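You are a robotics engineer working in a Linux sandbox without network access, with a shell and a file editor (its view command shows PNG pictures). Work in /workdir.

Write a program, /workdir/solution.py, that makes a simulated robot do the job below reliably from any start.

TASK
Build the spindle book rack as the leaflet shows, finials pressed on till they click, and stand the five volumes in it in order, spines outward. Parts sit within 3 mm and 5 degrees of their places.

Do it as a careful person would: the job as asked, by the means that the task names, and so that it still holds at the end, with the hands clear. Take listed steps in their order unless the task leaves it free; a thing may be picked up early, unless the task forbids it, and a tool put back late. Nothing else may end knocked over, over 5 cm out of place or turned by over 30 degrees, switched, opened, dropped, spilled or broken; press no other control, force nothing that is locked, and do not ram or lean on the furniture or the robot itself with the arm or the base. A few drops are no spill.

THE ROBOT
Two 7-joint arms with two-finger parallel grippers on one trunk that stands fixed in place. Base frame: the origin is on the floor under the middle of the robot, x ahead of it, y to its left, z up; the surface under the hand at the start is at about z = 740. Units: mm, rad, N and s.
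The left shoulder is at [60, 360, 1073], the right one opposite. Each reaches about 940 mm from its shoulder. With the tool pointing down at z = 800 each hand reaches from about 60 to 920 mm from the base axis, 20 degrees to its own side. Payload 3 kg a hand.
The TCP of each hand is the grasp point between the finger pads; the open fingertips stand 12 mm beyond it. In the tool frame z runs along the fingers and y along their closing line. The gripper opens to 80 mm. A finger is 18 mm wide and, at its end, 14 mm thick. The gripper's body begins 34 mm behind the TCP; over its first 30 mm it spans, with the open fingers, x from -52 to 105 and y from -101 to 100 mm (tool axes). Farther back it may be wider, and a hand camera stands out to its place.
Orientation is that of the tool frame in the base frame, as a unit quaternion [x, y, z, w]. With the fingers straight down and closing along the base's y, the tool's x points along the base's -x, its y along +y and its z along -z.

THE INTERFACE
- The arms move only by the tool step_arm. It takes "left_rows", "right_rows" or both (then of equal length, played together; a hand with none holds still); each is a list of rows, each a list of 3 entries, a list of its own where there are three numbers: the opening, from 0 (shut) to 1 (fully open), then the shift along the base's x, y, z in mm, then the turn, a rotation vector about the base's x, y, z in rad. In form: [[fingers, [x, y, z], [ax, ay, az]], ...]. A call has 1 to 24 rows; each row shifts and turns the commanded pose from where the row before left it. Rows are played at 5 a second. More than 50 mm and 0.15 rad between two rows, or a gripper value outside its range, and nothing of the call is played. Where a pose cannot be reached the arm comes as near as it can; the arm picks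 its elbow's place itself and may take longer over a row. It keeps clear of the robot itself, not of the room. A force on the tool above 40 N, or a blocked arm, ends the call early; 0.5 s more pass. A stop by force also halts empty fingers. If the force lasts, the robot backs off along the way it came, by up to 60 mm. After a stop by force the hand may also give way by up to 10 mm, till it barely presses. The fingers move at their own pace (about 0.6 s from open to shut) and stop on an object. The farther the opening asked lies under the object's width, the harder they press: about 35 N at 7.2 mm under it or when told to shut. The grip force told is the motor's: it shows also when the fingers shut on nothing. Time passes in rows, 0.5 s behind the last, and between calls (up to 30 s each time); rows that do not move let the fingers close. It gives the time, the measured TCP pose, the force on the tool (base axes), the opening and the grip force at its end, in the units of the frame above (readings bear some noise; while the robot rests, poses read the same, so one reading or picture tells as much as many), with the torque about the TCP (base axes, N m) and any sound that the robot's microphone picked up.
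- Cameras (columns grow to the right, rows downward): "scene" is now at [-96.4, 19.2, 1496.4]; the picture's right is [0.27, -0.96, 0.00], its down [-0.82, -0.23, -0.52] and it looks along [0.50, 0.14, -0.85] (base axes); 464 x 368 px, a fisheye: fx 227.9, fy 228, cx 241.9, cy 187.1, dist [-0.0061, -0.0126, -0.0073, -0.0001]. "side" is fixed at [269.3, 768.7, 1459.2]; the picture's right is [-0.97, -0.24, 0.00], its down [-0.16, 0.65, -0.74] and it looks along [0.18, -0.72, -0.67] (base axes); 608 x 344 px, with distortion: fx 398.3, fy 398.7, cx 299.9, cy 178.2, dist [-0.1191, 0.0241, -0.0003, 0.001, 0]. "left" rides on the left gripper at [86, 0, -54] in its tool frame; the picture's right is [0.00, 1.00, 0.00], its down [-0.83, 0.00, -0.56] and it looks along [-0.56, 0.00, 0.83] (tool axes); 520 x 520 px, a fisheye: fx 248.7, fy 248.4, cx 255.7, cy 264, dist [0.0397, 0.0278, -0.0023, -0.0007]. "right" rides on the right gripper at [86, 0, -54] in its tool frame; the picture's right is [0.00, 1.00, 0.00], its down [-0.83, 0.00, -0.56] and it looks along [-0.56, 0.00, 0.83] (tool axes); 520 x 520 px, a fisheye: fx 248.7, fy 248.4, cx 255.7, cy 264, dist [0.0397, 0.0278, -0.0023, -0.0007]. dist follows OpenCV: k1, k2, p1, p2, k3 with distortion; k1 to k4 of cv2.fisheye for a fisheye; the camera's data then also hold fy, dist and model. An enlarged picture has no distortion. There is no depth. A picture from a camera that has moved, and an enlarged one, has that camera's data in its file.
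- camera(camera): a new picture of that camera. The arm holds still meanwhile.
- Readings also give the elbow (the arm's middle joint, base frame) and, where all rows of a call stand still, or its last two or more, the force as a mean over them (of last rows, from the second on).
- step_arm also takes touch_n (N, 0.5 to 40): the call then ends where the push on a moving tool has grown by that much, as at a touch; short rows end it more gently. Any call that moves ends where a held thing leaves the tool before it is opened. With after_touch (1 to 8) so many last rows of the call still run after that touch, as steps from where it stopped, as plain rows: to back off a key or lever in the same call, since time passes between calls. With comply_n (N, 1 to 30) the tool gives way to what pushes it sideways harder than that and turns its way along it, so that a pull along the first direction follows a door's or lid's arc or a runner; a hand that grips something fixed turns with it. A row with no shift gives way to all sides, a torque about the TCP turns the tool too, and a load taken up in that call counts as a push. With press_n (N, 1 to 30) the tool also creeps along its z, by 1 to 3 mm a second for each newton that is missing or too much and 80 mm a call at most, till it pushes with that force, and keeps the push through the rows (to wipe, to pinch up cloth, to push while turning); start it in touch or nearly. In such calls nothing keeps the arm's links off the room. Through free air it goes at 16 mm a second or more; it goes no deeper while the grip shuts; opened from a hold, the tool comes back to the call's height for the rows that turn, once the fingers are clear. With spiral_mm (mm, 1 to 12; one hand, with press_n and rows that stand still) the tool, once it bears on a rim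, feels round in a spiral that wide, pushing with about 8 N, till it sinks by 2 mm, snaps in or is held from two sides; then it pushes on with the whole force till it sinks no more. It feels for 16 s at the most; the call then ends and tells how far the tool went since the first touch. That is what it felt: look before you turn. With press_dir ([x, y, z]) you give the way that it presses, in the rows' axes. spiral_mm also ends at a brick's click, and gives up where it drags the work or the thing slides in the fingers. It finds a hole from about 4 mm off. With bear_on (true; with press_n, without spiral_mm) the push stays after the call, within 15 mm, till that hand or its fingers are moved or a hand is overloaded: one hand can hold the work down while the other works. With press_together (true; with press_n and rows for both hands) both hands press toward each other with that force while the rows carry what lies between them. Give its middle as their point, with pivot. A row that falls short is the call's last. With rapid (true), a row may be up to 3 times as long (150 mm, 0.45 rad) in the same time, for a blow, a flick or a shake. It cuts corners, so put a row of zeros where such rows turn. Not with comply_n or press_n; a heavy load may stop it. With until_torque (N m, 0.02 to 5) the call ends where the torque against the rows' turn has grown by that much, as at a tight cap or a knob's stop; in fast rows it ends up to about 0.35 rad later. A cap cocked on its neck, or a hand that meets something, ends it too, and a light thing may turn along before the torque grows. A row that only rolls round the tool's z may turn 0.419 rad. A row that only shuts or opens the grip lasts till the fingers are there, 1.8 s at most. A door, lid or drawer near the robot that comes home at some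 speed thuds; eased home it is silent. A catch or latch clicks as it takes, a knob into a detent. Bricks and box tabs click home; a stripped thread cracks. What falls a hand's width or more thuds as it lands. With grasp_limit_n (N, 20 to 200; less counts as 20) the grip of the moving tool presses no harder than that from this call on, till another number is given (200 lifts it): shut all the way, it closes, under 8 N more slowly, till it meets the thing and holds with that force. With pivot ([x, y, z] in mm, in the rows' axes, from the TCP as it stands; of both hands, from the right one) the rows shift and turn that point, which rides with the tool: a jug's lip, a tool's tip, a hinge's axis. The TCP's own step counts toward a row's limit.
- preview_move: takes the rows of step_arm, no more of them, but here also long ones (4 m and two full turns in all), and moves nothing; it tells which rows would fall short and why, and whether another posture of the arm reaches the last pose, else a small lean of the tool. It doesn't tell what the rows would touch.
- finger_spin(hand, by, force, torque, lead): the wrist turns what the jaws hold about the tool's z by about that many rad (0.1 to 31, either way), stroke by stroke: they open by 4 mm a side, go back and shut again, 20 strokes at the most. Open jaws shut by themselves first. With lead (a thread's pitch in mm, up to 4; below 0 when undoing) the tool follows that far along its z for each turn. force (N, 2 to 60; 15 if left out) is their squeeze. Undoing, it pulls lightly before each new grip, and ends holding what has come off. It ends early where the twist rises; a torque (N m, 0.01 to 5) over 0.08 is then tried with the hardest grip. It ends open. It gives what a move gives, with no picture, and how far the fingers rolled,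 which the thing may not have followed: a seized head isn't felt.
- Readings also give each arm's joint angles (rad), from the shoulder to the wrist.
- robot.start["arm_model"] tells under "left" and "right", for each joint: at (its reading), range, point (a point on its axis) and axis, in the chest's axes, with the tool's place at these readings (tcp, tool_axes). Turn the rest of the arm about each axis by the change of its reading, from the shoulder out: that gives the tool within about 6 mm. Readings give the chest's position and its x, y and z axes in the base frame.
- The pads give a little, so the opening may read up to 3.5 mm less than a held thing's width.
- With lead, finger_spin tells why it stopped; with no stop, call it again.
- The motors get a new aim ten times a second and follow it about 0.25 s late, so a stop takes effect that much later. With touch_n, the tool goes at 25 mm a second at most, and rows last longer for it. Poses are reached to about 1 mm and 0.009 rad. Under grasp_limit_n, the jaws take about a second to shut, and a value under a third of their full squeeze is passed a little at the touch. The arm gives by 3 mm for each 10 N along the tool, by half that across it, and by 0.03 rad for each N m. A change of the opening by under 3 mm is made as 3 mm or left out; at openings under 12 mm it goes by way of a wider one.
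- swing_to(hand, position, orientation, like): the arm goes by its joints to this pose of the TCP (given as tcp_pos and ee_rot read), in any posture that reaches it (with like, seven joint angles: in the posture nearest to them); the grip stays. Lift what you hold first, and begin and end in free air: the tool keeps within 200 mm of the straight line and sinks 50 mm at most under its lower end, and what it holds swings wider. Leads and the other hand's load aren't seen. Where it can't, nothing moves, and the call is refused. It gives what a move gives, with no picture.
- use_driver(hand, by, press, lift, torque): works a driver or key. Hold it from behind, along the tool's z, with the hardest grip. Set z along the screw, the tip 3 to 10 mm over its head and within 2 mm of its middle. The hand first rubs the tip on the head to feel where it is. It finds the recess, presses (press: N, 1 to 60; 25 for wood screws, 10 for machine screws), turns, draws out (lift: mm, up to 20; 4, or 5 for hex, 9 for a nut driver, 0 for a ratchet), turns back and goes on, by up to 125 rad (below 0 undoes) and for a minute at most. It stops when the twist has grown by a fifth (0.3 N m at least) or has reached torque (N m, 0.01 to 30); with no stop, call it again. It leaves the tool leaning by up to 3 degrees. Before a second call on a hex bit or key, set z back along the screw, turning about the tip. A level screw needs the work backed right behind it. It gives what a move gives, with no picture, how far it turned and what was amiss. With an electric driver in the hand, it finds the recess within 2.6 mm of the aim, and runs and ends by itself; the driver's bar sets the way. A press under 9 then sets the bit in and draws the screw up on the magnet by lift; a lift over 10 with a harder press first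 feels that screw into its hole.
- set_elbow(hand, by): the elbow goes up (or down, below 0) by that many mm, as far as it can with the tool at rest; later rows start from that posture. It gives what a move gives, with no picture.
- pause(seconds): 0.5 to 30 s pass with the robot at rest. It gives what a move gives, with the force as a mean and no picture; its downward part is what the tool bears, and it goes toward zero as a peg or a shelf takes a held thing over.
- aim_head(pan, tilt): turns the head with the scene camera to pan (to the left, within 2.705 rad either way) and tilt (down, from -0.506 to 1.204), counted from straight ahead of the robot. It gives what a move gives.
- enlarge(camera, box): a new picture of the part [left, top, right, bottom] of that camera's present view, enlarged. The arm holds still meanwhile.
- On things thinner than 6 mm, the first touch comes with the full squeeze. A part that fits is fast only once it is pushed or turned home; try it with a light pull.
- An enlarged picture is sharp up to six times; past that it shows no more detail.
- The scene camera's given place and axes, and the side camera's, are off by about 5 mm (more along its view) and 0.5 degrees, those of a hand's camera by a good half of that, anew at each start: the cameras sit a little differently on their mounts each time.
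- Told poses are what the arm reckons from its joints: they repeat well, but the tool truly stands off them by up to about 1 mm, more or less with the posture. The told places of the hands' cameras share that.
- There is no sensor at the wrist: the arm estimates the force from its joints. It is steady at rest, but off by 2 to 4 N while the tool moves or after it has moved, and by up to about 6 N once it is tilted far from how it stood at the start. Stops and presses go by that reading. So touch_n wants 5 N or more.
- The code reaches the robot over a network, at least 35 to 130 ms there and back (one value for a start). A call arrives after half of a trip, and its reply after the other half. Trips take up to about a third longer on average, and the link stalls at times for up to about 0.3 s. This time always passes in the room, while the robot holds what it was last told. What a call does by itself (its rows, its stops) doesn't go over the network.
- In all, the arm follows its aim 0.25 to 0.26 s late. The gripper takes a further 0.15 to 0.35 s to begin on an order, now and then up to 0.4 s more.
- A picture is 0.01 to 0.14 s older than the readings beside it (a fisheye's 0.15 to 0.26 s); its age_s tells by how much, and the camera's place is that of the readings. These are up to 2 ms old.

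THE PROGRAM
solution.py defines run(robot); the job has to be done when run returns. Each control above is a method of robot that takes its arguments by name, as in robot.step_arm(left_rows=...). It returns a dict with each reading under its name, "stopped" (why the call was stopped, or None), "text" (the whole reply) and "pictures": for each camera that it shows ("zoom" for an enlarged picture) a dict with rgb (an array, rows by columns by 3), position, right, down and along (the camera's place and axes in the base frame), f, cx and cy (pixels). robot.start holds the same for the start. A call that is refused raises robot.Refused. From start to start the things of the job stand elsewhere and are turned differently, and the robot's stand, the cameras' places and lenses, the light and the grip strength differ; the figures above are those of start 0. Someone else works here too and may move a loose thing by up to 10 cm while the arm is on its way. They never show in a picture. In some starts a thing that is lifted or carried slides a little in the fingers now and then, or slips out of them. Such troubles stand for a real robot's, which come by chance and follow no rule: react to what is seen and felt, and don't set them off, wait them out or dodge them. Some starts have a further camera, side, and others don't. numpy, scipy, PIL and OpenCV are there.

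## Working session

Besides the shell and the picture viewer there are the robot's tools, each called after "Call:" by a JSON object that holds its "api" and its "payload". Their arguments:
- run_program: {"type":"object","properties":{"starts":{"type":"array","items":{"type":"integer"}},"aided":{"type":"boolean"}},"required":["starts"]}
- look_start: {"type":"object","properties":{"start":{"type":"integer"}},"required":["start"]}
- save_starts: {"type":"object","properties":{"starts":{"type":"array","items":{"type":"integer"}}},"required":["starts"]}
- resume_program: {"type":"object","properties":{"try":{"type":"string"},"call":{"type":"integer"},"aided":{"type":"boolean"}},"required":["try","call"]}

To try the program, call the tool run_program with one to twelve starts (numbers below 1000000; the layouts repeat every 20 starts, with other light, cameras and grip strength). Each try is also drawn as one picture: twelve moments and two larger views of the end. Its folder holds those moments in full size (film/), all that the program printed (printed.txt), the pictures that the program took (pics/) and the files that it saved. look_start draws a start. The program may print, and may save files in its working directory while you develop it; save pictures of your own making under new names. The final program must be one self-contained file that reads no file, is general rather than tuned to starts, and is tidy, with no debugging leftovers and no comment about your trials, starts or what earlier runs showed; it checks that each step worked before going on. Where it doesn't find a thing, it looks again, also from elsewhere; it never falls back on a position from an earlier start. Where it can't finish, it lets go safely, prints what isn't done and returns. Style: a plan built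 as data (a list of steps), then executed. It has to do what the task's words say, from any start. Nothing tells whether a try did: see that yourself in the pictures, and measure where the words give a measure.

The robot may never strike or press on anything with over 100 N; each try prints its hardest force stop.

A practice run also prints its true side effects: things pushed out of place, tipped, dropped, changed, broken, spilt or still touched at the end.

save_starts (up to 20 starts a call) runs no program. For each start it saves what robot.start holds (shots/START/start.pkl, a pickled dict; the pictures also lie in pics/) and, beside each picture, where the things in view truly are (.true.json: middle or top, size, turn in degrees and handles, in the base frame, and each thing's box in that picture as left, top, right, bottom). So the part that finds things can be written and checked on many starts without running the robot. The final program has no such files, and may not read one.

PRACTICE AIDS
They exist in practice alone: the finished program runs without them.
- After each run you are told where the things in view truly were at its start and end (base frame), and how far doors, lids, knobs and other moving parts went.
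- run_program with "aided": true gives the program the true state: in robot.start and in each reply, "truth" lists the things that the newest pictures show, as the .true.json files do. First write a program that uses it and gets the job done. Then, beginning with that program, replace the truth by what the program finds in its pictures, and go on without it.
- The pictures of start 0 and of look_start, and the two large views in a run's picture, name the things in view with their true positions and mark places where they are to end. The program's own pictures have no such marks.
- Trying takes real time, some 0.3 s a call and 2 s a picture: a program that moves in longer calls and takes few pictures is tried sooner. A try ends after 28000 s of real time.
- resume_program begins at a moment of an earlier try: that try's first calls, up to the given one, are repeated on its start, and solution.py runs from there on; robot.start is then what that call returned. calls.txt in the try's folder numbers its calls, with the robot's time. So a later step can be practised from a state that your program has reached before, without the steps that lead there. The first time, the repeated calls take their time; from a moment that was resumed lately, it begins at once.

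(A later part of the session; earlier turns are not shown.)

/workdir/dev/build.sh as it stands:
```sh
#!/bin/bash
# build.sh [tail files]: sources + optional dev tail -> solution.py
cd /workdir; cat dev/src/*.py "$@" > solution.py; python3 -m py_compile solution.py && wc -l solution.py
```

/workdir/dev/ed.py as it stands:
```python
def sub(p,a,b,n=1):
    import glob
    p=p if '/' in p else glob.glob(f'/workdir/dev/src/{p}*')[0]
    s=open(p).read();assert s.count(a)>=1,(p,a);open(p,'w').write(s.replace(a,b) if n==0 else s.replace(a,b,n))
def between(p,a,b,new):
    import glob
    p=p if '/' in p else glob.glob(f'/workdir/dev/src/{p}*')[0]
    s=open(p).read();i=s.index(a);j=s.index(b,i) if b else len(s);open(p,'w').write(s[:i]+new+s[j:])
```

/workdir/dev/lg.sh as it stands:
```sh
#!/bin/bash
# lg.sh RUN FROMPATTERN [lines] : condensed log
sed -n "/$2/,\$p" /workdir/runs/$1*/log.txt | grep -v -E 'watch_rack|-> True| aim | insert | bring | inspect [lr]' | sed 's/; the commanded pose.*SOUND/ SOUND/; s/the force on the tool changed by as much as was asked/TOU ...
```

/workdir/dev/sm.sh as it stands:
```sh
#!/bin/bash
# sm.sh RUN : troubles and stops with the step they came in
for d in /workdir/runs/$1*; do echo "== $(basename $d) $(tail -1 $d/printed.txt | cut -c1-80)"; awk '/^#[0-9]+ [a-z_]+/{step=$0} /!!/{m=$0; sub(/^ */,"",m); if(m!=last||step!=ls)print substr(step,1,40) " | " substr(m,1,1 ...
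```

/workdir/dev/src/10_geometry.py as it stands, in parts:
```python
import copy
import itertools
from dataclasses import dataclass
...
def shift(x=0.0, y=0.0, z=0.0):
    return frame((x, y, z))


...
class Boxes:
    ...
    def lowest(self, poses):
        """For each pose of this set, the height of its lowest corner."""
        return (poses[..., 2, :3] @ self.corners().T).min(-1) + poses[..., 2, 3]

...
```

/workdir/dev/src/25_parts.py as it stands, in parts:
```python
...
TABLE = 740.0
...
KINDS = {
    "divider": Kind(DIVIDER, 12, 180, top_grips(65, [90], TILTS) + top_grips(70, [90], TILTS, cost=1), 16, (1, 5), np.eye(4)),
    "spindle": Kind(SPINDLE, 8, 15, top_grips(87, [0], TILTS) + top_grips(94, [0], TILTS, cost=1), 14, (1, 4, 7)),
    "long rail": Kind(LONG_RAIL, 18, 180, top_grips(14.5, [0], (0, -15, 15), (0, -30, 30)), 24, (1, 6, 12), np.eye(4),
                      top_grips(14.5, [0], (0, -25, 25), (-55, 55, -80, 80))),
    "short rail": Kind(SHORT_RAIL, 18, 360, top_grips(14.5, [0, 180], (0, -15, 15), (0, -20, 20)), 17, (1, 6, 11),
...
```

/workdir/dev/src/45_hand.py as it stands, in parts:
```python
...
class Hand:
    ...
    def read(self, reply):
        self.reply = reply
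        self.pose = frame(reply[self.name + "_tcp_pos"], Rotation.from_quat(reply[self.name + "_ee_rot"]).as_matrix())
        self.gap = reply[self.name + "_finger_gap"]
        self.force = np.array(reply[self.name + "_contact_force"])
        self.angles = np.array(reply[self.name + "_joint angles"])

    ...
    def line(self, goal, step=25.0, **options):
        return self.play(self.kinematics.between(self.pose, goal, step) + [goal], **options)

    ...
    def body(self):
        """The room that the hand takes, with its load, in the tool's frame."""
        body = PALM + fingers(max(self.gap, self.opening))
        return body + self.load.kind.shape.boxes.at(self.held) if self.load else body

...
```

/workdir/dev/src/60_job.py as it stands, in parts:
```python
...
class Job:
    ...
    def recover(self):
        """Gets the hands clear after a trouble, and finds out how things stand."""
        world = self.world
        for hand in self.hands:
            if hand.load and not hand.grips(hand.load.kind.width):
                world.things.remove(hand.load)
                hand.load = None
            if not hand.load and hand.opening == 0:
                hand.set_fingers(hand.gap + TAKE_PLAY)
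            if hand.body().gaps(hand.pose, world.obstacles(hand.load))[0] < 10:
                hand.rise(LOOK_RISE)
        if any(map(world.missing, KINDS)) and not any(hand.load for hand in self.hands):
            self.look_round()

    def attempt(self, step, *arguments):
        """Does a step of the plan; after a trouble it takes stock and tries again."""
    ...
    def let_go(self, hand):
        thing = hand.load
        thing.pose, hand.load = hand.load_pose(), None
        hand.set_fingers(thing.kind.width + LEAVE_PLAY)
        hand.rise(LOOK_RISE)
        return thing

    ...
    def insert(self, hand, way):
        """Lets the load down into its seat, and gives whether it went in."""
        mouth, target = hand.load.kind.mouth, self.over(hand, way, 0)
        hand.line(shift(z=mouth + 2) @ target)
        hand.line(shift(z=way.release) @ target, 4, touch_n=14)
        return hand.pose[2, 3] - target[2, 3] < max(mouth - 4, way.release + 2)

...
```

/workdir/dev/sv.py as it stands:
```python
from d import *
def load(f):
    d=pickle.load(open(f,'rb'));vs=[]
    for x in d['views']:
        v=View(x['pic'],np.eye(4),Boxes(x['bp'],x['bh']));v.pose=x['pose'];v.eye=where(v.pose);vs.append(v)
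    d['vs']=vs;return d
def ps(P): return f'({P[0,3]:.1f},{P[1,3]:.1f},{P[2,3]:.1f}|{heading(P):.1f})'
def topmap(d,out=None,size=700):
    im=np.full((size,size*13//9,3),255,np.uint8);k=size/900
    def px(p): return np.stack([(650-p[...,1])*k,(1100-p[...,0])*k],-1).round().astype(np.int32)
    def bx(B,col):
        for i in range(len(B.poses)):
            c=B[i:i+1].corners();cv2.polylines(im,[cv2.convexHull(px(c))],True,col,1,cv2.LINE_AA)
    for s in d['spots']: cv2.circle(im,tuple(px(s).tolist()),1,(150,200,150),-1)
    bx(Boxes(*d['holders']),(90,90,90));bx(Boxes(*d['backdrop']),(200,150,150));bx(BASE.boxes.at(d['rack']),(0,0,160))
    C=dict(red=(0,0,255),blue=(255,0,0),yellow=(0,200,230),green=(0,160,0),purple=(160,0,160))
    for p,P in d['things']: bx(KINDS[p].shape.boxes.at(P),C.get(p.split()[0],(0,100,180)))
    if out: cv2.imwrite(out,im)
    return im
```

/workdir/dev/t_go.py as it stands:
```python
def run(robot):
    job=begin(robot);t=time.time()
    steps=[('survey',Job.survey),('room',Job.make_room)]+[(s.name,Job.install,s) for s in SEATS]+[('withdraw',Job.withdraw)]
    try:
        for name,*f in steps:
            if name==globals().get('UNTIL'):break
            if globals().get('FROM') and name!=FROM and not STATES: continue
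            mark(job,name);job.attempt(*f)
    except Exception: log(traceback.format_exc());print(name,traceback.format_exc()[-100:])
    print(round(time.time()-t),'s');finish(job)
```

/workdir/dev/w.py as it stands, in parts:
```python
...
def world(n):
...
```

```bash
cd /workdir; cat dev/src/5*.py
```

```text
# ---------------------------------------------------------------- what is known of the table

@dataclass(eq=False)
class Thing:
    """A part, where it was last seen, and its seat once it is in the rack."""
    part: str
    pose: np.ndarray
    seat: Seat = None

    @property
    def kind(self):
        return KINDS[self.part]


class World:
    def __init__(self):
        self.rack = None
        self.leaflet = None
        self.things = []
        self.holders = Shape(Boxes())
        self.places = {}  # where parts stand in each holder
        self.backdrop = Boxes()
        self.spots = np.zeros((0, 2))

    def seated(self, seat):
        return next((thing for thing in self.things if thing.seat is seat), None)

    def loose(self, part=None):
        return [thing for thing in self.things if not thing.seat and part in (None, thing.part)]

    def lying(self):
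        """The loose parts that lie on the table itself."""
        return [thing for thing in self.loose() if thing.kind.shape.boxes.lowest(thing.pose) < TABLE + 3]

    def missing(self, part):
        return sum(seat.part == part for seat in SEATS) - sum(thing.part == part for thing in self.things)

    def move_rack(self, pose):
        self.rack = pose
        for thing in self.things:
            if thing.seat:
                thing.pose = pose @ thing.seat.pose

    def rack_shape(self):
        return Shape.joined([BASE] + [thing.kind.shape.at(thing.seat.pose) for thing in self.things if thing.seat])

    def solids(self, which, but, rack):
        """The boxes or the cores of all that stands on the table, but for some things or the base."""
        solids = [getattr(thing.kind.shape, which).at(thing.pose) for thing in self.things
                  if thing not in but and (rack or not thing.seat)]
        if rack and self.rack is not None and BASE not in but:
            solids.append(getattr(BASE, which).at(self.rack))
        return sum(solids, getattr(self.holders, which))

    def obstacles(self, *but, rack=True):
        return self.solids("boxes", but, rack) + self.backdrop

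    def screens(self, *but, rack=True):
        return self.solids("cores", but, rack)

    def bears(self, boxes, poses):
        """For each pose, whether these boxes would lie well on the table top."""
        corners = (poses[:, :2, :3] @ boxes.corners()[::2].T + poses[:, :2, 3:]).swapaxes(1, 2)
        return length(corners[:, :, None] - self.spots).min(-1).max(-1) < 36

    def before(self, seat, rack, spare=None):
        """The world as it will be when this seat's turn comes, with the rack at that pose and one thing spared."""
        world = copy.copy(self)
        world.things = [thing if thing is spare else copy.copy(thing) for thing in self.things]
        for earlier in SEATS[:SEATS.index(seat)]:
            free = [thing for thing in world.loose(earlier.part) if thing is not spare]
            if free and not world.seated(earlier):
                free[0].seat = earlier
        world.move_rack(rack)
        return world


# ---------------------------------------------------------------- finding things

HALF_TURNS = (np.eye(4), shift(0, -16) @ turn(Z, 180), turn(Z, 180))  # the base looks much alike after these
WHOLE_TABLE = np.array([(200, -700), (950, 620)])


def around(pose, reach):
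    return where(pose)[:2] + np.array([[-reach], [reach]])


def find_rack(world, views, region, doubt=1.0):
    """The rack, as far as it is built, in that region; doubt is how far the cameras' places may be off."""
    shape = world.rack_shape()
    spread = (3 * doubt, 3 * doubt, doubt, 0, 0, 1.5)
    poses = [match.pose @ turned for match in scan(shape, views, *region, count=3) for turned in HALF_TURNS]
    poses += [] if world.rack is None else [world.rack]
    found = best(fit(shape, pose, views, spread, world.screens(rack=False)) for pose in poses)
    return Match(flat(*where(found.pose)[:2], TABLE, heading(found.pose)), found.support)


def calibrate_camera(hand, rack, base_views, finger_views):
    """Finds where the hand's camera truly sits, from how it shows the finger pads and the level base."""
    mount = hand.told_mount

    def pads(error):
        return [(view, PADS[side], inverse(error @ mount) @ shift(y=side * gap / 2), Boxes())
                for view, gap in finger_views for side in (-1, 1)]

    offset = shift(*adjust(lambda unknowns: pads(shift(*unknowns)), np.full(3, 3.5))[0])
    poses = []
    for view in base_views:
        view.correct(inverse(mount) @ offset @ mount)
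        found = best(fit(BASE, rack @ turned, [view], (5, 5, 1.5, 0, 0, 1.5)) for turned in HALF_TURNS)
        poses.append(flat(*where(found.pose)[:2], TABLE, heading(found.pose)))

    def staging(unknowns):
        error = nudge(unknowns[:6]) @ offset
        return pads(error) + [(view, BASE, inverse(camera_pose(view.lens) @ inverse(mount) @ error @ mount)
                               @ pose @ flat(*own), view.blinds)
                              for view, pose, own in zip(base_views, poses, unknowns[6:].reshape(-1, 4))]

    unknowns, support = adjust(staging, np.r_[[0.7] * 3, [0.006] * 3, [1.5, 1.5, 0.5, 0.4] * len(base_views)])
    hand.correction = inverse(mount) @ nudge(unknowns[:6]) @ offset @ mount
    return Match(poses[-1] @ flat(*unknowns[-4:] * (1, 1, 0, 1)), support)


def find_backdrop(world, views):
    """The leaflet behind the rack and the wall behind the leaflet."""
    x, y, _ = where(world.rack)
    leaflet = best(fit(LEAFLET, shift(x + dx, y + dy, TABLE), views[:2], (12, 12, 0, 0, 0, 1), world.screens())
                   for dx in range(70, 260, 30) for dy in range(-120, 121, 30))
    leaflet = fit(LEAFLET, leaflet.pose, views, (3, 3, 1, 0, 0, 1), world.screens())
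    if leaflet.support < SEEN:
        raise Trouble("the leaflet is not to be seen")
    wall = fit(WALL, leaflet.pose @ shift(100), views, (6, 0, 0, 0, 0, 0), world.screens())
    world.leaflet = leaflet.pose
    world.backdrop = (LEAFLET.boxes.at(leaflet.pose)
                      + WALL.boxes.at(wall.pose if wall.support > SEEN else leaflet.pose @ shift(85)))


def find_holder(world, views, name):
    """Adds a holder to the world, and gives the poses of the parts in it."""
    holder, part, places = HOLDERS[name]
    shape = sum((part.at(place) for place in places), holder)
    found = best(fit(shape, match.pose, views, (3, 3, 0, 0, 0, 2), world.screens())
                 for match in scan(shape, views, *WHOLE_TABLE, 360 if name == "volume" else 180, 3))
    if found.support < 0.4:
        raise Trouble(f"the {name}s are not to be seen")
    world.holders += holder.at(found.pose)
    world.places[name] = [found.pose @ place for place in places]
    return world.places[name]


def tint(views, points, screens):
    """The redness and yellowness at each of the points, by the views that show it; not a number if none does."""
    shown = np.array([view.shows(points, screens) for view in views])[..., None]
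    total = (shown * [view.colour(points)[:, 1:] for view in views]).sum(0)
    return total / np.where(shown.any(0), shown.sum(0), np.nan)


def name_volumes(world, views, poses, table):
    """Tells the volumes at these poses apart by the colours of their covers."""
    screens = sum((BOOK.cores.at(pose) for pose in poses), world.screens())
    cover = np.array([(x, y, z) for x in (-12, 12) for y in range(-40, 41, 20) for z in range(90, 136, 15)]
                     + [(x, -50, z) for x in (-8, 8) for z in range(90, 136, 15)])
    hues = unit(np.array([np.nanmedian(tint(views, apply(pose, cover), screens), 0) for pose in poses]) - table + (0.07, 0.15))
    likeness = hues @ np.array(list(COVERS.values()))[:, 1:].T
    order = max(itertools.permutations(COVERS), key=lambda order: sum(
        likeness[k, list(COVERS).index(colour)] for k, colour in enumerate(order)))
    return [Thing(colour + " volume", pose) for colour, pose in zip(order, poses)]


def seam(pose, views, screens):
    """How plainly the fine line shows that parts the lap of a short rail at this pose from its body."""
    points = apply(pose, [[(x, y, 14) for y in range(-6, 7)] for x in np.arange(43.5, 50.6, 0.25)])
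    profiles = [view.colour(points)[..., 0].mean(1) for view in views if view.shows(points[::7, ::4], screens).all()]
    return sum(max(0.0, (np.minimum(p[:-16], p[16:]) - p[8:-8]).max()) for p in profiles) / max(len(profiles), 1)


def match_resting(shape, pose, views, screens):
    """The best fit of a shape that rests about there. A finial may point any way, a short rail either way."""
    middle = shift(*shape.boxes.at(pose).middle())
    rest = inverse(middle) @ pose
    yaws = range(0, 360, 30 if shape is FINIAL else 180 if shape is SHORT_RAIL else 360)
    spread = (3, 3, 0, 0, 0, 10) if shape is FINIAL else (3, 3, 0.5 * views[0].enlarged, 0, 0, 2)
    found = max((fit(shape.at(rest), middle @ turn(Z, yaw), views, spread, screens) for yaw in yaws), key=lambda match:
                match.support + (3 * seam(match.pose @ rest, views, screens) if shape is SHORT_RAIL else 0))
    return Match(found.pose @ rest, found.support)


def find_loose(world, views, part, region, count):
    """Adds up to count more parts of this kind, lying free in the region, to the world."""
    kind = KINDS[part]
    found = []
    for match in scan(kind.shape.at(kind.rest), views, *region, 360 if kind.shape is FINIAL else 180, count + 5):
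        if match.support > 0.25 and kind.shape.boxes.gaps(match.pose @ kind.rest, world.obstacles())[0] > -6:
            close = match_resting(kind.shape, match.pose @ kind.rest, views, world.screens())
            found.append(Match(close.pose, (2 * close.support + match.support) / 3))
    added = []
    for match in sorted(found, key=lambda match: -match.support):
        if match.support > SEEN and len(added) < count and kind.shape.boxes.gaps(match.pose, world.obstacles())[0] > -4:
            added.append(Thing(part, match.pose))
            world.things.append(added[-1])
    return added


def find_missing(world, views):
    """Looks for the parts that are not accounted for: in the holders, in the next empty seat and on the table."""
    due = next((seat for seat in SEATS if not world.seated(seat)), None)
    for part, kind in KINDS.items():
        places = [(place, None) for place in world.places.get(part.split()[-1], ())]
        places += [(world.rack @ due.pose, due)] if due and due.part == part else []
        for place, seat in places:
            if world.missing(part) and all(distance(thing.pose, place) > 10 for thing in world.things):
                found = (fit(kind.shape, place, views, (1, 1, 2, 0, 0, 1), world.screens()) if seat else
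                         match_resting(kind.shape, place, views, world.screens()))
                if found.support > SEEN:
                    world.things.append(Thing(part, found.pose, seat))
        if world.missing(part) and kind.rest is not None:
            find_loose(world, views, part, WHOLE_TABLE, world.missing(part))


def table_tint(world, views):
    """The table's own redness and yellowness, as it shows before the rack."""
    points = where(world.rack) + [(x, y, 0) for x in range(-220, -90, 12) for y in range(-300, 100, 12)]
    return np.nanmedian(tint(views, points, world.screens()), 0)


def find_spots(world, views, table):
    """A grid of places where the table top goes on for a good way all round."""
    grid = np.moveaxis(np.mgrid[200:950:15, -700:400:15], 0, -1).astype(float)
    points = np.c_[grid.reshape(-1, 2), np.full(grid[..., 0].size, TABLE)]
    wooden = tint(views, points, world.screens())[:, 1] > table[1] - 0.07
    top = (wooden | (world.obstacles().distances(points).min(1) < 20)).reshape(grid.shape[:2]).astype(np.uint8)
    top = cv2.erode(cv2.morphologyEx(top, cv2.MORPH_CLOSE, np.ones((3, 3))), np.ones((7, 7)), borderValue=0)
    world.spots = grid[::2, ::2][top[::2, ::2] > 0]


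# ---------------------------------------------------------------- planning

TAKE_PLAY, LEAVE_PLAY = 9.0, 6.0  # how much wider than the part the jaws stand to take it and to leave it
LOOK_RISE = 40.0
HOOK_PLAY = 3.0
CLEAR_HEIGHTS = (TABLE + 155, TABLE + 200)  # over the rack, and over the books in it


@dataclass
class Way:
    """One way to take a part or to leave it, with the tool's pose for that."""
    cost: float
    hand: Hand = None
    grip: Grip = None
    tool: np.ndarray = None
    target: np.ndarray = None
    release: float = 0.0


NO_WAY = Way(np.inf)


def cheapest(ways):
    return min(ways, key=lambda way: way.cost, default=NO_WAY)


def rate(hand, tools, opening, obstacles):
    """How awkward each of these tool poses is when it is reached from straight above; infinite if it cannot be."""
    shape, tools = tools.shape[:-2], tools.reshape(-1, 4, 4)
    body, obstacles = PALM + fingers(opening), obstacles + hand.other_arm
    costs = np.where(body.lowest(tools) > TABLE - 1, 0.0, np.inf)
    for pose, cost in hand.setbacks:
        turned = np.degrees(length(tools[:, :3, :3] - pose[:3, :3]).max(1))
        apart = np.maximum(turned, length(tools[:, :2, 3] - pose[:2, 3]))
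        costs += np.where(apart < 10, cost, np.where(apart < 35, min(cost, 6) / 2, 0))
    for lift in (0, 15, 30, 45, 65, 90):
        open_ = np.isfinite(costs)
        gaps = body.gaps(shift(z=lift) @ tools[open_], obstacles, 12.0)
        costs[open_] = np.maximum(costs[open_], np.where(gaps > 2, (12 - gaps) ** 2 / 20, np.inf))
    for lift in (0, 140):
        open_ = np.isfinite(costs)
        if open_.any():
            angles, spare = hand.kinematics.solve(shift(z=lift) @ tools[open_])
            gaps = hand.kinematics.link_gaps(angles, obstacles)
            strain = (20 * np.maximum(0.55 - spare, 0) ** 2 + 0.1 * (angles[:, 4] ** 2 + angles[:, 6] ** 2)
                      + np.maximum(35 - gaps, 0) / 20)
            costs[open_] += np.where((spare > 0.1) & (gaps > 8), strain, np.inf)
    return (costs + length(tools[:, :2, 3] - hand.kinematics.shoulder[:2]) / 400).reshape(shape)


def ways_to_take(world, hand, thing, poses=None, grips=None):
    """For each grip, the best way to take the thing where it is; or, for each of other poses, those ways."""
    kind, grips = thing.kind, grips or thing.kind.grips
    places = np.array([thing.pose] if poses is None else poses)
    turns = kind.turns() if places[0, 2, 2] > 0.7 else np.eye(4)[None]
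    tools = places[:, None, None] @ turns @ np.array([grip.pose for grip in grips])[:, None]
    costs = rate(hand, tools, kind.width + TAKE_PLAY, world.obstacles(thing))
    ways = [[Way(cost.min() + grip.cost, hand, grip, tool[cost.argmin()], place)
             for grip, cost, tool in zip(grips, some_costs, some_tools)]
            for place, some_costs, some_tools in zip(places, costs, tools)]
    return ways[0] if poses is None else ways


def ways_to_seat(world, hand, seat, thing=None, grips=None):
    """For each grip, the best way to let a part down into its seat."""
    kind, grips = KINDS[seat.part], grips or KINDS[seat.part].grips
    targets = world.rack @ seat.pose @ kind.turns()
    lifts = np.array([shift(z=release) for release in kind.releases])
    tools = lifts[:, None] @ targets @ np.array([grip.pose for grip in grips])[:, None, None]
    yielding = map(world.seated, VOLUME_SEATS if seat in VOLUME_SEATS else ())
    costs = rate(hand, tools, kind.width + LEAVE_PLAY, world.obstacles(thing, *yielding))
    costs += 0.15 * np.array(kind.releases)[:, None]
    best = [np.unravel_index(cost.argmin(), cost.shape) for cost in costs]
    return [Way(cost[i, j], hand, grip, tool[i, j], targets[j], kind.releases[i])
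            for grip, cost, tool, (i, j) in zip(grips, costs, tools, best)]


def fingertips(tilt):
    """The tool's pose with the lowest edge of its fingertips level with the origin."""
    return pointing((0, 0, 9 * abs(np.sin(np.radians(tilt)))), 0, tilt) @ shift(z=-12)


def way_to_touch(hands, tools, opening, obstacles, motion=np.eye(4)):
    """The best of these tool poses, for a hand that is then to follow the motion."""
    tools = np.array(tools)
    leans = np.degrees(np.arccos(np.clip(-tools[:, 2, 2], -1, 1)))
    ways = []
    for hand in hands:
        costs = rate(hand, np.array([tools, motion @ tools]), opening, obstacles).max(0) + leans / 5
        ways.append(Way(costs.min(), hand, tool=tools[costs.argmin()]))
    return cheapest(ways)


def way_to_press(world, hands, thing, motion=np.eye(4)):
    """The best way to set the shut fingers on the top of a thing."""
    boxes = thing.kind.shape.boxes.at(thing.pose)
    top = [*boxes.middle()[:2], boxes.corners()[:, 2].max()]
    tools = [flat(*top, yaw) @ fingertips(tilt) for yaw in range(0, 360, 15) for tilt in (0, -10, -20, -30)]
    return way_to_touch(hands, tools, 0, world.obstacles(thing), motion)


def take_costs(world, hands, thing, poses):
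    """How awkward it is to take the thing at each of these poses, by any grip."""
    grips = [*thing.kind.grips, *thing.kind.other_grips]
    return np.min([[cheapest(ways).cost for ways in ways_to_take(world, hand, thing, poses, grips)] for hand in hands], 0)


def can_take(world, hands, thing):
    return take_costs(world, hands, thing, [thing.pose])[0] < np.inf


def way_to_slide(world, hands, thing):
    """How to slide a thing under the fingertips, over the table to where it can be taken."""
    boxes = thing.kind.shape.boxes
    tight = min(4.0, boxes.gaps(thing.pose, world.obstacles(thing))[0] - 1)
    ways = np.array([-turn(Z, yaw)[:3, 0] for yaw in sorted(np.arange(-180, 180, 15), key=abs)])
    for far in range(20, 160, 10) if thing in world.lying() and thing.kind.width < 21 else ():
        poses = np.array([[shift(*(far - short) * way) @ thing.pose for short in (0, 15)] for way in ways])
        free = boxes.gaps(poses[:, 0], world.obstacles(thing)) > tight
        ways, poses = ways[free], poses[free]
        for goal, almost in poses[world.bears(boxes, poses[:, 0])]:
            if take_costs(world, hands, thing, [goal, almost]).max() < 12:
                way = way_to_press(world, hands, thing, goal @ inverse(thing.pose))
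                if way.cost < np.inf:
                    way.target = goal
                    return way
        if not len(ways):
            break
    return NO_WAY


def far_side(rack):
    """The rack's frame, turned such that its y points away from the robot."""
    return rack if rack[0, 1] > 0 else rack @ turn(Z, 180)


def way_to_hook(world, hands, goal):
    """The best way to set the open fingers behind the base, to draw it to goal."""
    tools = [far_side(world.rack) @ flat(0, 72.6 + 9 + HOOK_PLAY - tilt / 5, 21, 90) @ fingertips(tilt)
             for tilt in range(0, -31, -5)]
    return way_to_touch(hands, tools, 80, world.obstacles(BASE), goal @ inverse(world.rack))


def direct_way(world, hands, thing, seat):
    """The best way to take the thing such that the same grip also seats it."""
    ways = []
    for hand in hands:
        takes = [way for way in ways_to_take(world, hand, thing) if way.cost < np.inf]
        if takes:
            for take, leave in zip(takes, ways_to_seat(world, hand, seat, thing, [way.grip for way in takes])):
                take.cost += leave.cost
                ways.append(take)
    return cheapest(ways)


def detour(world, later, hands, thing, seat):
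    """How to take the thing now and where to leave it, so that in the later world it can be taken and seated."""
    kind = thing.kind
    takes, seatings = [], []
    for hand in hands:
        ways = ways_to_take(world, hand, thing, grips=[*kind.grips, *kind.other_grips])
        takes += sorted(ways, key=lambda way: way.cost)[:2]
        seatings += sorted(ways_to_seat(later, hand, seat, thing), key=lambda way: way.cost)[:2]
    takes, seatings = ([way for way in ways if way.cost < np.inf] for ways in (takes, seatings))
    if not (takes and seatings) or kind.rest is None:
        return NO_WAY, NO_WAY
    yaws = np.arange(0, max(kind.period, 180) if kind.rest[2, 2] > 0.7 else 360, 30)
    spots = world.spots[np.argsort(length(world.spots - where(later.rack)[:2] + (220, 0)))]
    poses = np.array([flat(*spot, TABLE, yaw) @ kind.rest for spot in spots for yaw in yaws])
    poses = poses[kind.shape.boxes.gaps(poses, world.obstacles(thing) + later.obstacles(thing)) > 38]
    poses = poses[world.bears(kind.shape.boxes, poses)]
    for first in range(0, len(poses), 120):
        some = poses[first:first + 120]
        onward = np.min([[ways[0].cost + way.cost for ways in ways_to_take(later, way.hand, thing, some, [way.grip])]
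                         for way in seatings], 0)
        pairs = [(take.cost + leave.cost + cost, take, leave) for take in takes
                 for (leave,), cost in zip(ways_to_take(world, take.hand, thing, some, [take.grip]), onward)]
        cost, take, leave = min(pairs, key=lambda pair: pair[0])
        if cost < np.inf:
            return take, leave
    return NO_WAY, NO_WAY


def rack_path(start, goal):
    """Poses of the rack as it slides from start to goal."""
    count = int(distance(start, goal) / 5 + angle(start, goal)) + 1
    return np.array([flat(*(where(start) + share * (where(goal) - where(start))),
                          heading(start) + share * wrap(heading(goal) - heading(start)))
                     for share in np.arange(1, count + 1) / count])


def first_seat(world, thing):
    return next(seat for seat in SEATS if seat.part == thing.part and not world.seated(seat))


def roomy_pose(world, hands):
    """A pose of the rack, near the present one, at which the hands have room at every empty seat and loose part."""
    fixed = world.holders.boxes + world.backdrop
    tight = min(5.0, BASE.boxes.gaps(world.rack, fixed)[0] - 1)
    empty = sorted((seat for seat in SEATS if not world.seated(seat)), key=lambda seat: seat.part != "long rail")
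    due = min(empty, key=SEATS.index)

    def gettable(thing, pose):
        now = world.before(due, pose, thing)
        return (can_take(now, hands, thing) or can_take(world.before(first_seat(world, thing), pose, thing), hands, thing)
                or way_to_slide(now, hands, thing).cost < np.inf)

    def roomy(seat, pose, limit):
        limit += 4 * (seat.part != "long rail")
        return any(cheapest(ways_to_seat(world.before(seat, pose), hand, seat)).cost < limit for hand in hands)

    far = far_side(world.rack)
    moves = {(ahead * drift, -ahead, 0, np.clip(-wrap(heading(far), 90), -1, 1) * ahead * twist)
             for ahead in range(0, 190, 10) for drift in (0, -0.2, 0.2) for twist in (0, 0.1)}
    poses = [far @ flat(*move) @ inverse(far) @ world.rack for move in sorted(moves, key=lambda move: np.abs(move) @ (4, 1, 0, 4))]
    poses = [pose for pose in poses if BASE.boxes.gaps(rack_path(world.rack, pose), fixed).min() >= tight]
    trapped = [thing for thing in world.lying() if not gettable(thing, world.rack) and gettable(thing, shift(z=-1000))]
    for freed, limit in itertools.product((trapped, []), (6.0, np.inf)):
        for pose in poses:
            if all(gettable(thing, pose) for thing in freed) and all(roomy(seat, pose, limit) for seat in empty):
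                return pose
    raise Trouble("there is no room for the hands at the rack")


def routes(hand, goal, obstacles, front):
    """Ways from where the hand is to goal, as legs of poses: up, across and down, turning well short of x = front."""
    between, body = hand.kinematics.between, hand.body()

    def raised(pose, height):
        return shift(z=max(0.0, height - body.lowest(pose))) @ pose

    def drawn_back(pose, back):
        return shift(min(0.0, front - back - pose[0, 3])) @ pose

    def free(legs, margins):
        poses = np.array([pose for leg in legs for pose in leg])
        if any((body.gaps(np.array(leg), obstacles) < margin).any() for leg, margin in zip(legs, margins)):
            return False
        angles, spare = hand.kinematics.solve(poses)
        return spare.min() > 0.02 and hand.kinematics.link_gaps(angles, obstacles).min() > 0

    start = hand.pose
    tight = min(10.0, body.gaps(np.array([start, goal]), obstacles).min() - 1)
    legs = [between(start, goal, 15)]
    if distance(start, goal) < 70 and angle(start, goal) < 25 and free(legs, [tight]):
        yield legs
    for margin, back, height in itertools.product((20, 6), (-1000, 130, 200, 270), CLEAR_HEIGHTS):
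        over = [raised(start, height), raised(goal, height)]
        stops = [over[0], drawn_back(over[0], back), drawn_back(over[1], back), over[1]]
        across = [raised(pose, height) for a, b in zip(stops, stops[1:]) for pose in between(a, b, 35)]
        legs = [between(start, over[0], 25), across, between(over[1], goal, 20)]
        if free(legs, [min(tight, 0), min(margin, body.gaps(np.array(over), obstacles).min() - 1), min(tight, 0)]):
            yield legs
```

```bash
cd /workdir/dev; cat > /tmp/e.py <<'EOF'
from ed import *
sub('10','import copy\n','import contextlib\nimport copy\n')
sub('60','''        if any(map(world.missing, KINDS)) and not any(hand.load for hand in self.hands):
''','''        if len(world.spots) and any(map(world.missing, KINDS)) and not any(hand.load for hand in self.hands):
''')
s=open('/workdir/dev/src/60_job.py').read().rstrip('\n')+'''

    def abandon(self):
        """Puts any load back, or else down on what lies under it, and takes the hands away."""
        with contextlib.suppress(Trouble, self.robot.Refused):
            self.attempt(Job.withdraw)
        for hand in self.hands:
            with contextlib.suppress(Trouble, self.robot.Refused):
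                if hand.load:
                    hand.line(shift(z=TABLE - hand.body().lowest(hand.pose)) @ hand.pose, 5, touch_n=6)
                    self.let_go(hand)
'''
open('/workdir/dev/src/60_job.py','w').write(s)
EOF
python3 -c "import sys;sys.path.insert(0,'.');exec(open('/tmp/e.py').read())"; cat dbg.py; cd ..; dev/build.sh dev/dbg.py dev/t_main.py dev/t_go.py; ls runs | tail -3
```

```text
# ---- dev instrumentation
import pickle,time,traceback,sys
np.set_printoptions(precision=1,suppress=True,linewidth=170)
LOG=open('log.txt','w')
def log(*a): print(*a,file=LOG,flush=True)
def ps(P): return f'({P[0,3]:.1f},{P[1,3]:.1f},{P[2,3]:.1f}|{heading(P):.1f})'
def d6(A,B):
    E=inverse(A)@B;return f'd{where(E).round(1).tolist()} r{np.degrees(rotvec(E[:3,:3])).round(1).tolist()}'
NC=[0];TRUTH=[None]
class Spy:
    def __init__(s,r): s.r=r;s.start=r.start;s.Refused=r.Refused
    def __getattr__(s,k):
        f=getattr(s.r,k)
        def g(**kw):
            NC[0]+=1;r=f(**kw)
            if r.get('truth'):TRUTH[0]=r['truth']
            for p in (r.get('pictures') or {}).values(): p['call']=NC[0]
            opts={a:b for a,b in kw.items() if not a.endswith('rows') and a not in('box','camera')}
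            if r.get('stopped') or 'heard' in r['text'] or 'press_n' in kw: log(f'   #{NC[0]}',k,opts,'STOP',r.get('stopped'),'SOUND',r.get('heard'),r['text'][r['text'].find('heard'):][:40] if 'heard' in r['text'] else '')
            return r
        return g
2062 solution.py
034_start44
035_start44
036_start0
```

Call:
{"api": "run_program", "payload": {"starts": [100,101,102,103], "aided": true}}

```text
start 100: the program ran to its end; ended at 915 s after 693 calls; force stops 0; side effects: none; picture: runs/037_start100/film.png
truly, at the start (base frame, mm): rack base middle [518.0, 125.0, 757.0], turned -90.0 degrees; spindle middle [580.0, -64.0, 796.0], turned 1.0 degrees; spindle middle [581.0, -114.0, 796.0], turned 1.0 degrees; spindle middle [581.0, -164.0, 796.0], turned 1.0 degrees; spindle middle [582.0, -214.0, 796.0], turned 1.0 degrees; long rail middle [361.0, 132.0, 747.0], turned -78.0 degrees; short rail middle [299.0, 255.0, 747.0], turned 1.0 degrees; short rail middle [337.0, -110.0, 747.0], turned 163.0 degrees; divider middle [478.0, -110.0, 784.0], turned -90.0 degrees; divider middle [478.0, -158.0, 784.0], turned -90.0 degrees; divider middle [478.0, -206.0, 784.0], turned -90.0 degrees; divider middle [478.0, -254.0, 784.0], turned -90.0 degrees; red volume middle [553.0, 432.0, 817.0], turned -95.0 degrees; blue volume middle [409.0, 346.0, 817.0], turned -95.0 degrees; yellow volume middle [547.0, 366.0, 817.0], turned -95.0 degrees; green volume middle [541.0, 300.0, 817.0], turned -95.0 degrees
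truly, at the end (base frame, mm): rack base middle [460.0, 141.0, 757.0], turned -89.0 degrees; spindle middle [580.0, -64.0, 796.0], turned 1.0 degrees; spindle middle [581.0, -114.0, 796.0], turned 1.0 degrees; spindle middle [581.0, -164.0, 796.0], turned 1.0 degrees; spindle middle [582.0, -214.0, 796.0], turned 1.0 degrees; long rail middle [530.0, -400.0, 747.0], turned 180.0 degrees; short rail middle [299.0, 255.0, 747.0], turned 1.0 degrees; short rail middle [337.0, -110.0, 747.0], turned 163.0 degrees; divider middle [451.0, 160.0, 796.0], turned -89.0 degrees; divider middle [451.0, 200.0, 796.0], turned -89.0 degrees; divider middle [459.0, -29.0, 746.0], turned 173.0 degrees; divider middle [452.0, 121.0, 796.0], turned -89.0 degrees; red volume middle [553.0, 432.0, 817.0], turned -95.0 degrees; blue volume middle [409.0, 346.0, 817.0], turned -95.0 degrees; yellow volume middle [547.0, 366.0, 817.0], turned -95.0 degrees; green volume middle [541.0, 300.0, 817.0], turned -95.0 degrees
divider 4 line 868, in give_up
    raise Trouble(reason)
<run_path>.Trouble: the right hand finds no free way

494 s

start 101: the program ran to its end; ended at 1016 s after 882 calls; force stops 0; side effects: none; picture: runs/037_start101/film.png
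truly, at the start (base frame, mm): rack base middle [510.0, 18.0, 757.0], turned 86.0 degrees; spindle middle [595.0, -164.0, 796.0], turned -4.0 degrees; spindle middle [592.0, -214.0, 796.0], turned -4.0 degrees; spindle middle [588.0, -264.0, 796.0], turned -4.0 degrees; spindle middle [585.0, -314.0, 796.0], turned -4.0 degrees; long rail middle [352.0, 43.0, 747.0], turned -87.0 degrees; short rail middle [288.0, -11.0, 747.0], turned -14.0 degrees; short rail middle [322.0, -290.0, 747.0], turned 176.0 degrees; divider middle [485.0, -163.0, 784.0], turned -90.0 degrees; divider middle [485.0, -211.0, 784.0], turned -90.0 degrees; divider middle [485.0, -259.0, 784.0], turned -90.0 degrees; divider middle [485.0, -307.0, 784.0], turned -90.0 degrees; red volume middle [553.0, 338.0, 817.0], turned -98.0 degrees; blue volume middle [405.0, 259.0, 817.0], turned -98.0 degrees; yellow volume middle [544.0, 273.0, 817.0], turned -98.0 degrees; green volume middle [535.0, 207.0, 817.0], turned -98.0 degrees
truly, at the end (base frame, mm): rack base middle [510.0, 18.0, 757.0], turned 86.0 degrees; spindle middle [573.0, 116.0, 808.0], turned -34.0 degrees; spindle middle [560.0, -87.0, 808.0], turned 12.0 degrees; spindle middle [461.0, 124.0, 808.0], turned 41.0 degrees; spindle middle [448.0, -80.0, 808.0], turned 26.0 degrees; long rail middle [455.0, 22.0, 839.0], turned -94.0 degrees; short rail middle [504.0, -83.0, 839.0], turned 86.0 degrees; short rail middle [517.0, 120.0, 839.0], turned 86.0 degrees; divider middle [514.0, -41.0, 796.0], turned -94.0 degrees; divider middle [517.0, -2.0, 796.0], turned -94.0 degrees; divider middle [520.0, 38.0, 796.0], turned -94.0 degrees; divider middle [523.0, 77.0, 796.0], turned -94.0 degrees; red volume middle [553.0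, 338.0, 817.0], turned -98.0 degrees; blue volume middle [405.0, 259.0, 817.0], turned -98.0 degrees; yellow volume middle [544.0, 273.0, 817.0], turned -98.0 degrees; green volume middle [535.0, 207.0, 817.0], turned -98.0 degrees
front left finial  line 868, in give_up
    raise Trouble(reason)
<run_path>.Trouble: the left hand finds no free way

666 s

start 102: the program ran to its end; ended at 1217 s after 829 calls; force stops 0; side effects: none; picture: runs/037_start102/film.png
truly, at the start (base frame, mm): rack base middle [727.0, 135.0, 757.0], turned -90.0 degrees; spindle middle [795.0, -60.0, 796.0], turned 0.0 degrees; spindle middle [795.0, -110.0, 796.0], turned 0.0 degrees; spindle middle [795.0, -160.0, 796.0], turned 0.0 degrees; spindle middle [795.0, -210.0, 796.0], turned 0.0 degrees; long rail middle [506.0, -25.0, 747.0], turned 89.0 degrees; short rail middle [494.0, 235.0, 747.0], turned 8.0 degrees; short rail middle [457.0, -10.0, 747.0], turned -179.0 degrees; divider middle [675.0, -48.0, 784.0], turned -87.0 degrees; divider middle [678.0, -96.0, 784.0], turned -87.0 degrees; divider middle [680.0, -144.0, 784.0], turned -87.0 degrees; divider middle [682.0, -192.0, 784.0], turned -87.0 degrees; red volume middle [746.0, 451.0, 817.0], turned -86.0 degrees; blue volume middle [617.0, 344.0, 817.0], turned -86.0 degrees; yellow volume middle [750.0, 385.0, 817.0], turned -86.0 degrees; green volume middle [754.0, 319.0, 817.0], turned -86.0 degrees
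truly, at the end (base frame, mm): rack base middle [698.0, 135.0, 757.0], turned -90.0 degrees; spindle middle [755.0, 236.0, 808.0], turned 74.0 degrees; spindle middle [642.0, 33.0, 808.0], turned 15.0 degrees; spindle middle [642.0, 237.0, 808.0], turned 30.0 degrees; spindle middle [754.0, 33.0, 808.0], turned 14.0 degrees; long rail middle [754.0, 135.0, 839.0], turned 90.0 degrees; short rail middle [698.0, 33.0, 839.0], turned -90.0 degrees; short rail middle [699.0, 237.0, 839.0], turned -90.0 degrees; divider middle [690.0, 194.0, 796.0], turned -91.0 degrees; divider middle [690.0, 155.0, 796.0], turned -91.0 degrees; divider middle [691.0, 76.0, 796.0], turned -90.0 degrees; divider middle [690.0, 115.0, 796.0], turned -90.0 degrees; red volume middle [689.0, 215.0, 845.0], turned -90.0 degrees; blue volume middle [690.0, 176.0, 845.0], turned -90.0 degrees; yellow volume middle [689.0, 134.0, 845.0], turned -90.0 degrees; green volume middle [691.0, 97.0, 845.0], turned -90.0 degrees
665 s

start 103: the program ran to its end; ended at 1422 s after 971 calls; force stops 0; side effects: none; picture: runs/037_start103/film.png
truly, at the start (base frame, mm): rack base middle [562.0, 72.0, 757.0], turned -93.0 degrees; spindle middle [635.0, -91.0, 796.0], turned 0.0 degrees; spindle middle [635.0, -141.0, 796.0], turned 0.0 degrees; spindle middle [636.0, -191.0, 796.0], turned 0.0 degrees; spindle middle [636.0, -241.0, 796.0], turned 0.0 degrees; long rail middle [385.0, 73.0, 747.0], turned 89.0 degrees; short rail middle [357.0, -124.0, 747.0], turned 149.0 degrees; short rail middle [391.0, -313.0, 747.0], turned -140.0 degrees; divider middle [522.0, -107.0, 784.0], turned -89.0 degrees; divider middle [522.0, -155.0, 784.0], turned -89.0 degrees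; divider middle [523.0, -203.0, 784.0], turned -89.0 degrees; divider middle [523.0, -251.0, 784.0], turned -89.0 degrees; red volume middle [606.0, 397.0, 817.0], turned -95.0 degrees; blue volume middle [461.0, 312.0, 817.0], turned -95.0 degrees; yellow volume middle [600.0, 332.0, 817.0], turned -95.0 degrees; green volume middle [594.0, 266.0, 817.0], turned -95.0 degrees
truly, at the end (base frame, mm): rack base middle [551.0, 73.0, 757.0], turned -92.0 degrees; spindle middle [610.0, 173.0, 808.0], turned -33.0 degrees; spindle middle [491.0, -26.0, 808.0], turned 28.0 degrees; spindle middle [499.0, 177.0, 808.0], turned 43.0 degrees; spindle middle [603.0, -31.0, 808.0], turned 13.0 degrees; long rail middle [607.0, 71.0, 839.0], turned 88.0 degrees; short rail middle [555.0, 175.0, 839.0], turned -92.0 degrees; short rail middle [548.0, -28.0, 839.0], turned -92.0 degrees; divider middle [541.0, 15.0, 796.0], turned -92.0 degrees; divider middle [542.0, 54.0, 796.0], turned -92.0 degrees; divider middle [543.0, 93.0, 796.0], turned -92.0 degrees; divider middle [545.0, 133.0, 796.0], turned -92.0 degrees; red volume middle [544.0, 152.0, 845.0], turned -92.0 degrees; blue volume middle [545.0, 113.0, 845.0], turned -92.0 degrees; yellow volume middle [543.0, 73.0, 845.0], turned -92.0 degrees; green volume middle [542.0, 34.0, 845.0], turned -92.0 degrees
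769 s
```

```bash
cd /workdir; dev/sm.sh 037 20
```

```text
== 037_start100 494 s
#193 install divider 3 | !! the right hand was stopped on its way
#278 install divider 4 | !! no divider is to be seen
#327 install divider 4 | !! no divider is to be seen
#375 install divider 4 | !! no divider is to be seen
#423 install divider 4 | !! no divider is to be seen
#471 install divider 4 | !! no divider is to be seen
#519 install divider 4 | !! no divider is to be seen
#567 install divider 4 | !! no divider is to be seen
#567 recover | !! the right hand finds no free way
#611 recover | !! the right hand finds no free way
#652 recover | !! the right hand finds no free way
== 037_start101 666 s
#331 install back rail | !! the back rail does not sit right
#451 install right rail | !! the right rail does not go in
#510 install right rail | !! the right rail does not go in
#637 install back right finial | !! the left arm does not reach that far
#711 install front left finial | !! the left hand finds no free way
#729 install front left finial | !! the left hand finds no free way
#746 install front left finial | !! the left hand finds no free way
#763 install front left finial | !! the left hand finds no free way
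#780 install front left finial | !! the left hand finds no free way
#797 install front left finial | !! the left hand finds no free way
#814 install front left finial | !! the left hand finds no free way
#831 install front left finial | !! the left hand finds no free way
#848 install front left finial | !! the left hand finds no free way
#865 install front left finial | !! the left hand finds no free way
== 037_start102 665 s
#513 install back right finial | !! the finial lies otherwise than it did
== 037_start103 769 s
#78 make_room | !! the rack is not where it was
#548 install front left finial | !! the finial lies otherwise than it did
#590 install front right finial | !! the finial lies otherwise than it did
#597 install front right finial | !! the finial is not where it was
#654 install front right finial | !! the finial lies otherwise than it did
#663 install front right finial | !! the finial is not where it was
#720 install front right finial | !! the finial lies otherwise than it did
```

```bash
cd /workdir; dev/lg.sh 037_start100 '#193 install' 45 200; cat dev/r.py | head -30
```

```text
#193 install divider 3
 #193 grasp divider(476.0,-206.3,746.0|89.5) Way[right c4.6 [476.0, -206.0, 811.0] yaw-0 lean[0.0, 0.0] rel0.0]
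  resting @199 s0.81 d[0.3, -0.6, 0.6] r[0.0, 0.0, 0.4]
  -> None gap11.6 
   #205 step_arm {} STOP stopped in row 16 (right hand): the held thing left the tool SOUND thud heard: thud
stopped in row 16 (right han
  !! the right hand was stopped on its way
 !! the right hand was stopped on its way
#205 recover
 #206 look_round
#250 install divider 3
 #250 grasp divider(474.5,-254.2,746.0|89.2) Way[left c4.7 [475.0, -254.0, 811.0] yaw-1 lean[0.0, 0.0] rel0.0]
  resting @256 s0.81 d[0.5, -2.6, 0.3] r[0.0, 0.0, 0.7]
  -> None gap11.6 
   load @264 s0.55 d[0.2, 0.1, -0.5] r[0.2, -0.0, -0.1] T[1.6, -0.4, 0.4] y0 t0
   re_rack @264 s0.77 d[0.3, -0.3, 0.2] r[0.0, 0.0, -0.1] T[1.7, 1.0, 0.2] y0 t0
  -> Way[left c2.6 [451.0, 121.0, 828.0] yaw1 lean[0.0, 0.0] rel5]  
  load @269 s0.70 d[0.5, -0.1, 0.6] r[-0.0, -0.3, 0.0] T[1.3, 0.0, 0.3] y-0 t0
  re_rack @269 s0.75 d[-0.7, 0.3, 0.3] r[0.0, 0.0, -0.1] T[1.4, 0.3, -0.2] y0 t0
  load @272 s0.74 d[0.2, -0.1, -0.2] r[-0.0, -0.3, 0.1] T[0.8, -0.7, 0.2] y-0 t0
  re_rack @272 s0.77 d[0.0, 0.1, -0.1] r[0.0, 0.0, 0.1] T[1.3, 0.3, -0.0] y0 t0
  re_rack @278 s0.72 d[0.2, 0.0, 0.1] r[0.0, 0.0, 0.0] T[1.3, 0.5, -0.2] y0 t0
  inspect @278 s0.69 d[-0.5, 0.2, -0.4] r[-0.1, 0.3, -0.0] T[1.0, 0.2, -0.2] y0 t0
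  -> (-0.5,0.2,-0.4|-0.0)  
#278 install divider 4
 !! no divider is to be seen
#278 recover
 #278 look_round
#327 install divider 4
 !! no divider is to be seen
#327 recover
 #327 look_round
#375 install divider 4
 !! no divider is to be seen
#375 recover
 #375 look_round
#423 install divider 4
 !! no divider is to be seen
#423 recover
 #423 look_round
#471 install divider 4
 !! no divider is to be seen
#471 recover
 #471 look_round
#519 install divider 4
from sv import *
import os
def rd(tag):
    g=sorted(glob.glob(f'/workdir/runs/{tag}*'));return g[-1]
def rec(tag):
    d=pickle.load(open(rd(tag)+'/rec.pkl','rb'));d['V']={}
    class L(dict):
        def __missing__(s,c):
            x=next(x for x in d['views'] if x['call']==c)
            x['pic']['rgb']=cv2.imdecode(np.frombuffer(x['png'],np.uint8),1)
            v=View(x['pic'],np.eye(4),Boxes(x['bp'],x['bh']));v.pose=x['pose'];v.eye=where(v.pose);v.tool=x['tool'];v.gap=x['gap'];v.call=c;v.hand=x['hand'];s[c]=v;return v
    d['V']=L();return d
def overlay(d,c,gain=1.4,dots=True):
    im=np.clip(d['V'][c].lens['rgb'][:,:,::-1]*float(gain),0,255).astype(np.uint8).copy();k=0
    for call,who,s,pts,known in d['fits']:
        if call==c:
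            col=[(0,255,0),(255,0,255),(0,255,255)][k%3];k+=1
            if dots:
                for p,kn in zip(pts,known): cv2.circle(im,tuple((p*8).round().astype(int).tolist()),8,col if kn else(255,255,0),-1,cv2.LINE_AA,3)
            cv2.putText(im,f'{who} {s:.2f}',(4,16+16*k),0,.5,col)
    cv2.putText(im,f'#{c}',(4,16),0,.55,(255,255,255),2);return im
def mkworld(d,name):
    s=[s for n,s in d['states'] if n==name][-1] if isinstance(name,str) else d['states'][name][1]
    class R:start=d['start']
    W=World();hands=[Hand(R,'right'),Hand(R,'left')]
    W.rack=s['rack'];W.leaflet=s['leaflet'];W.spots=s['spots'];W.backdrop=Boxes(*s['backdrop']);W.__dict__.update(s['extra'])
    W.holders=Shape(Boxes(*s['holders'][0]),s['hedges'],cores=Boxes(*s['holders'][1]))
    W.things=[Thing(p,P,None if k is None else SEATS[k]) for p,P,k in s['things']]
    for h,x in zip(hands,s['hands']): h.correction=x['correction']
    return W,hands
```

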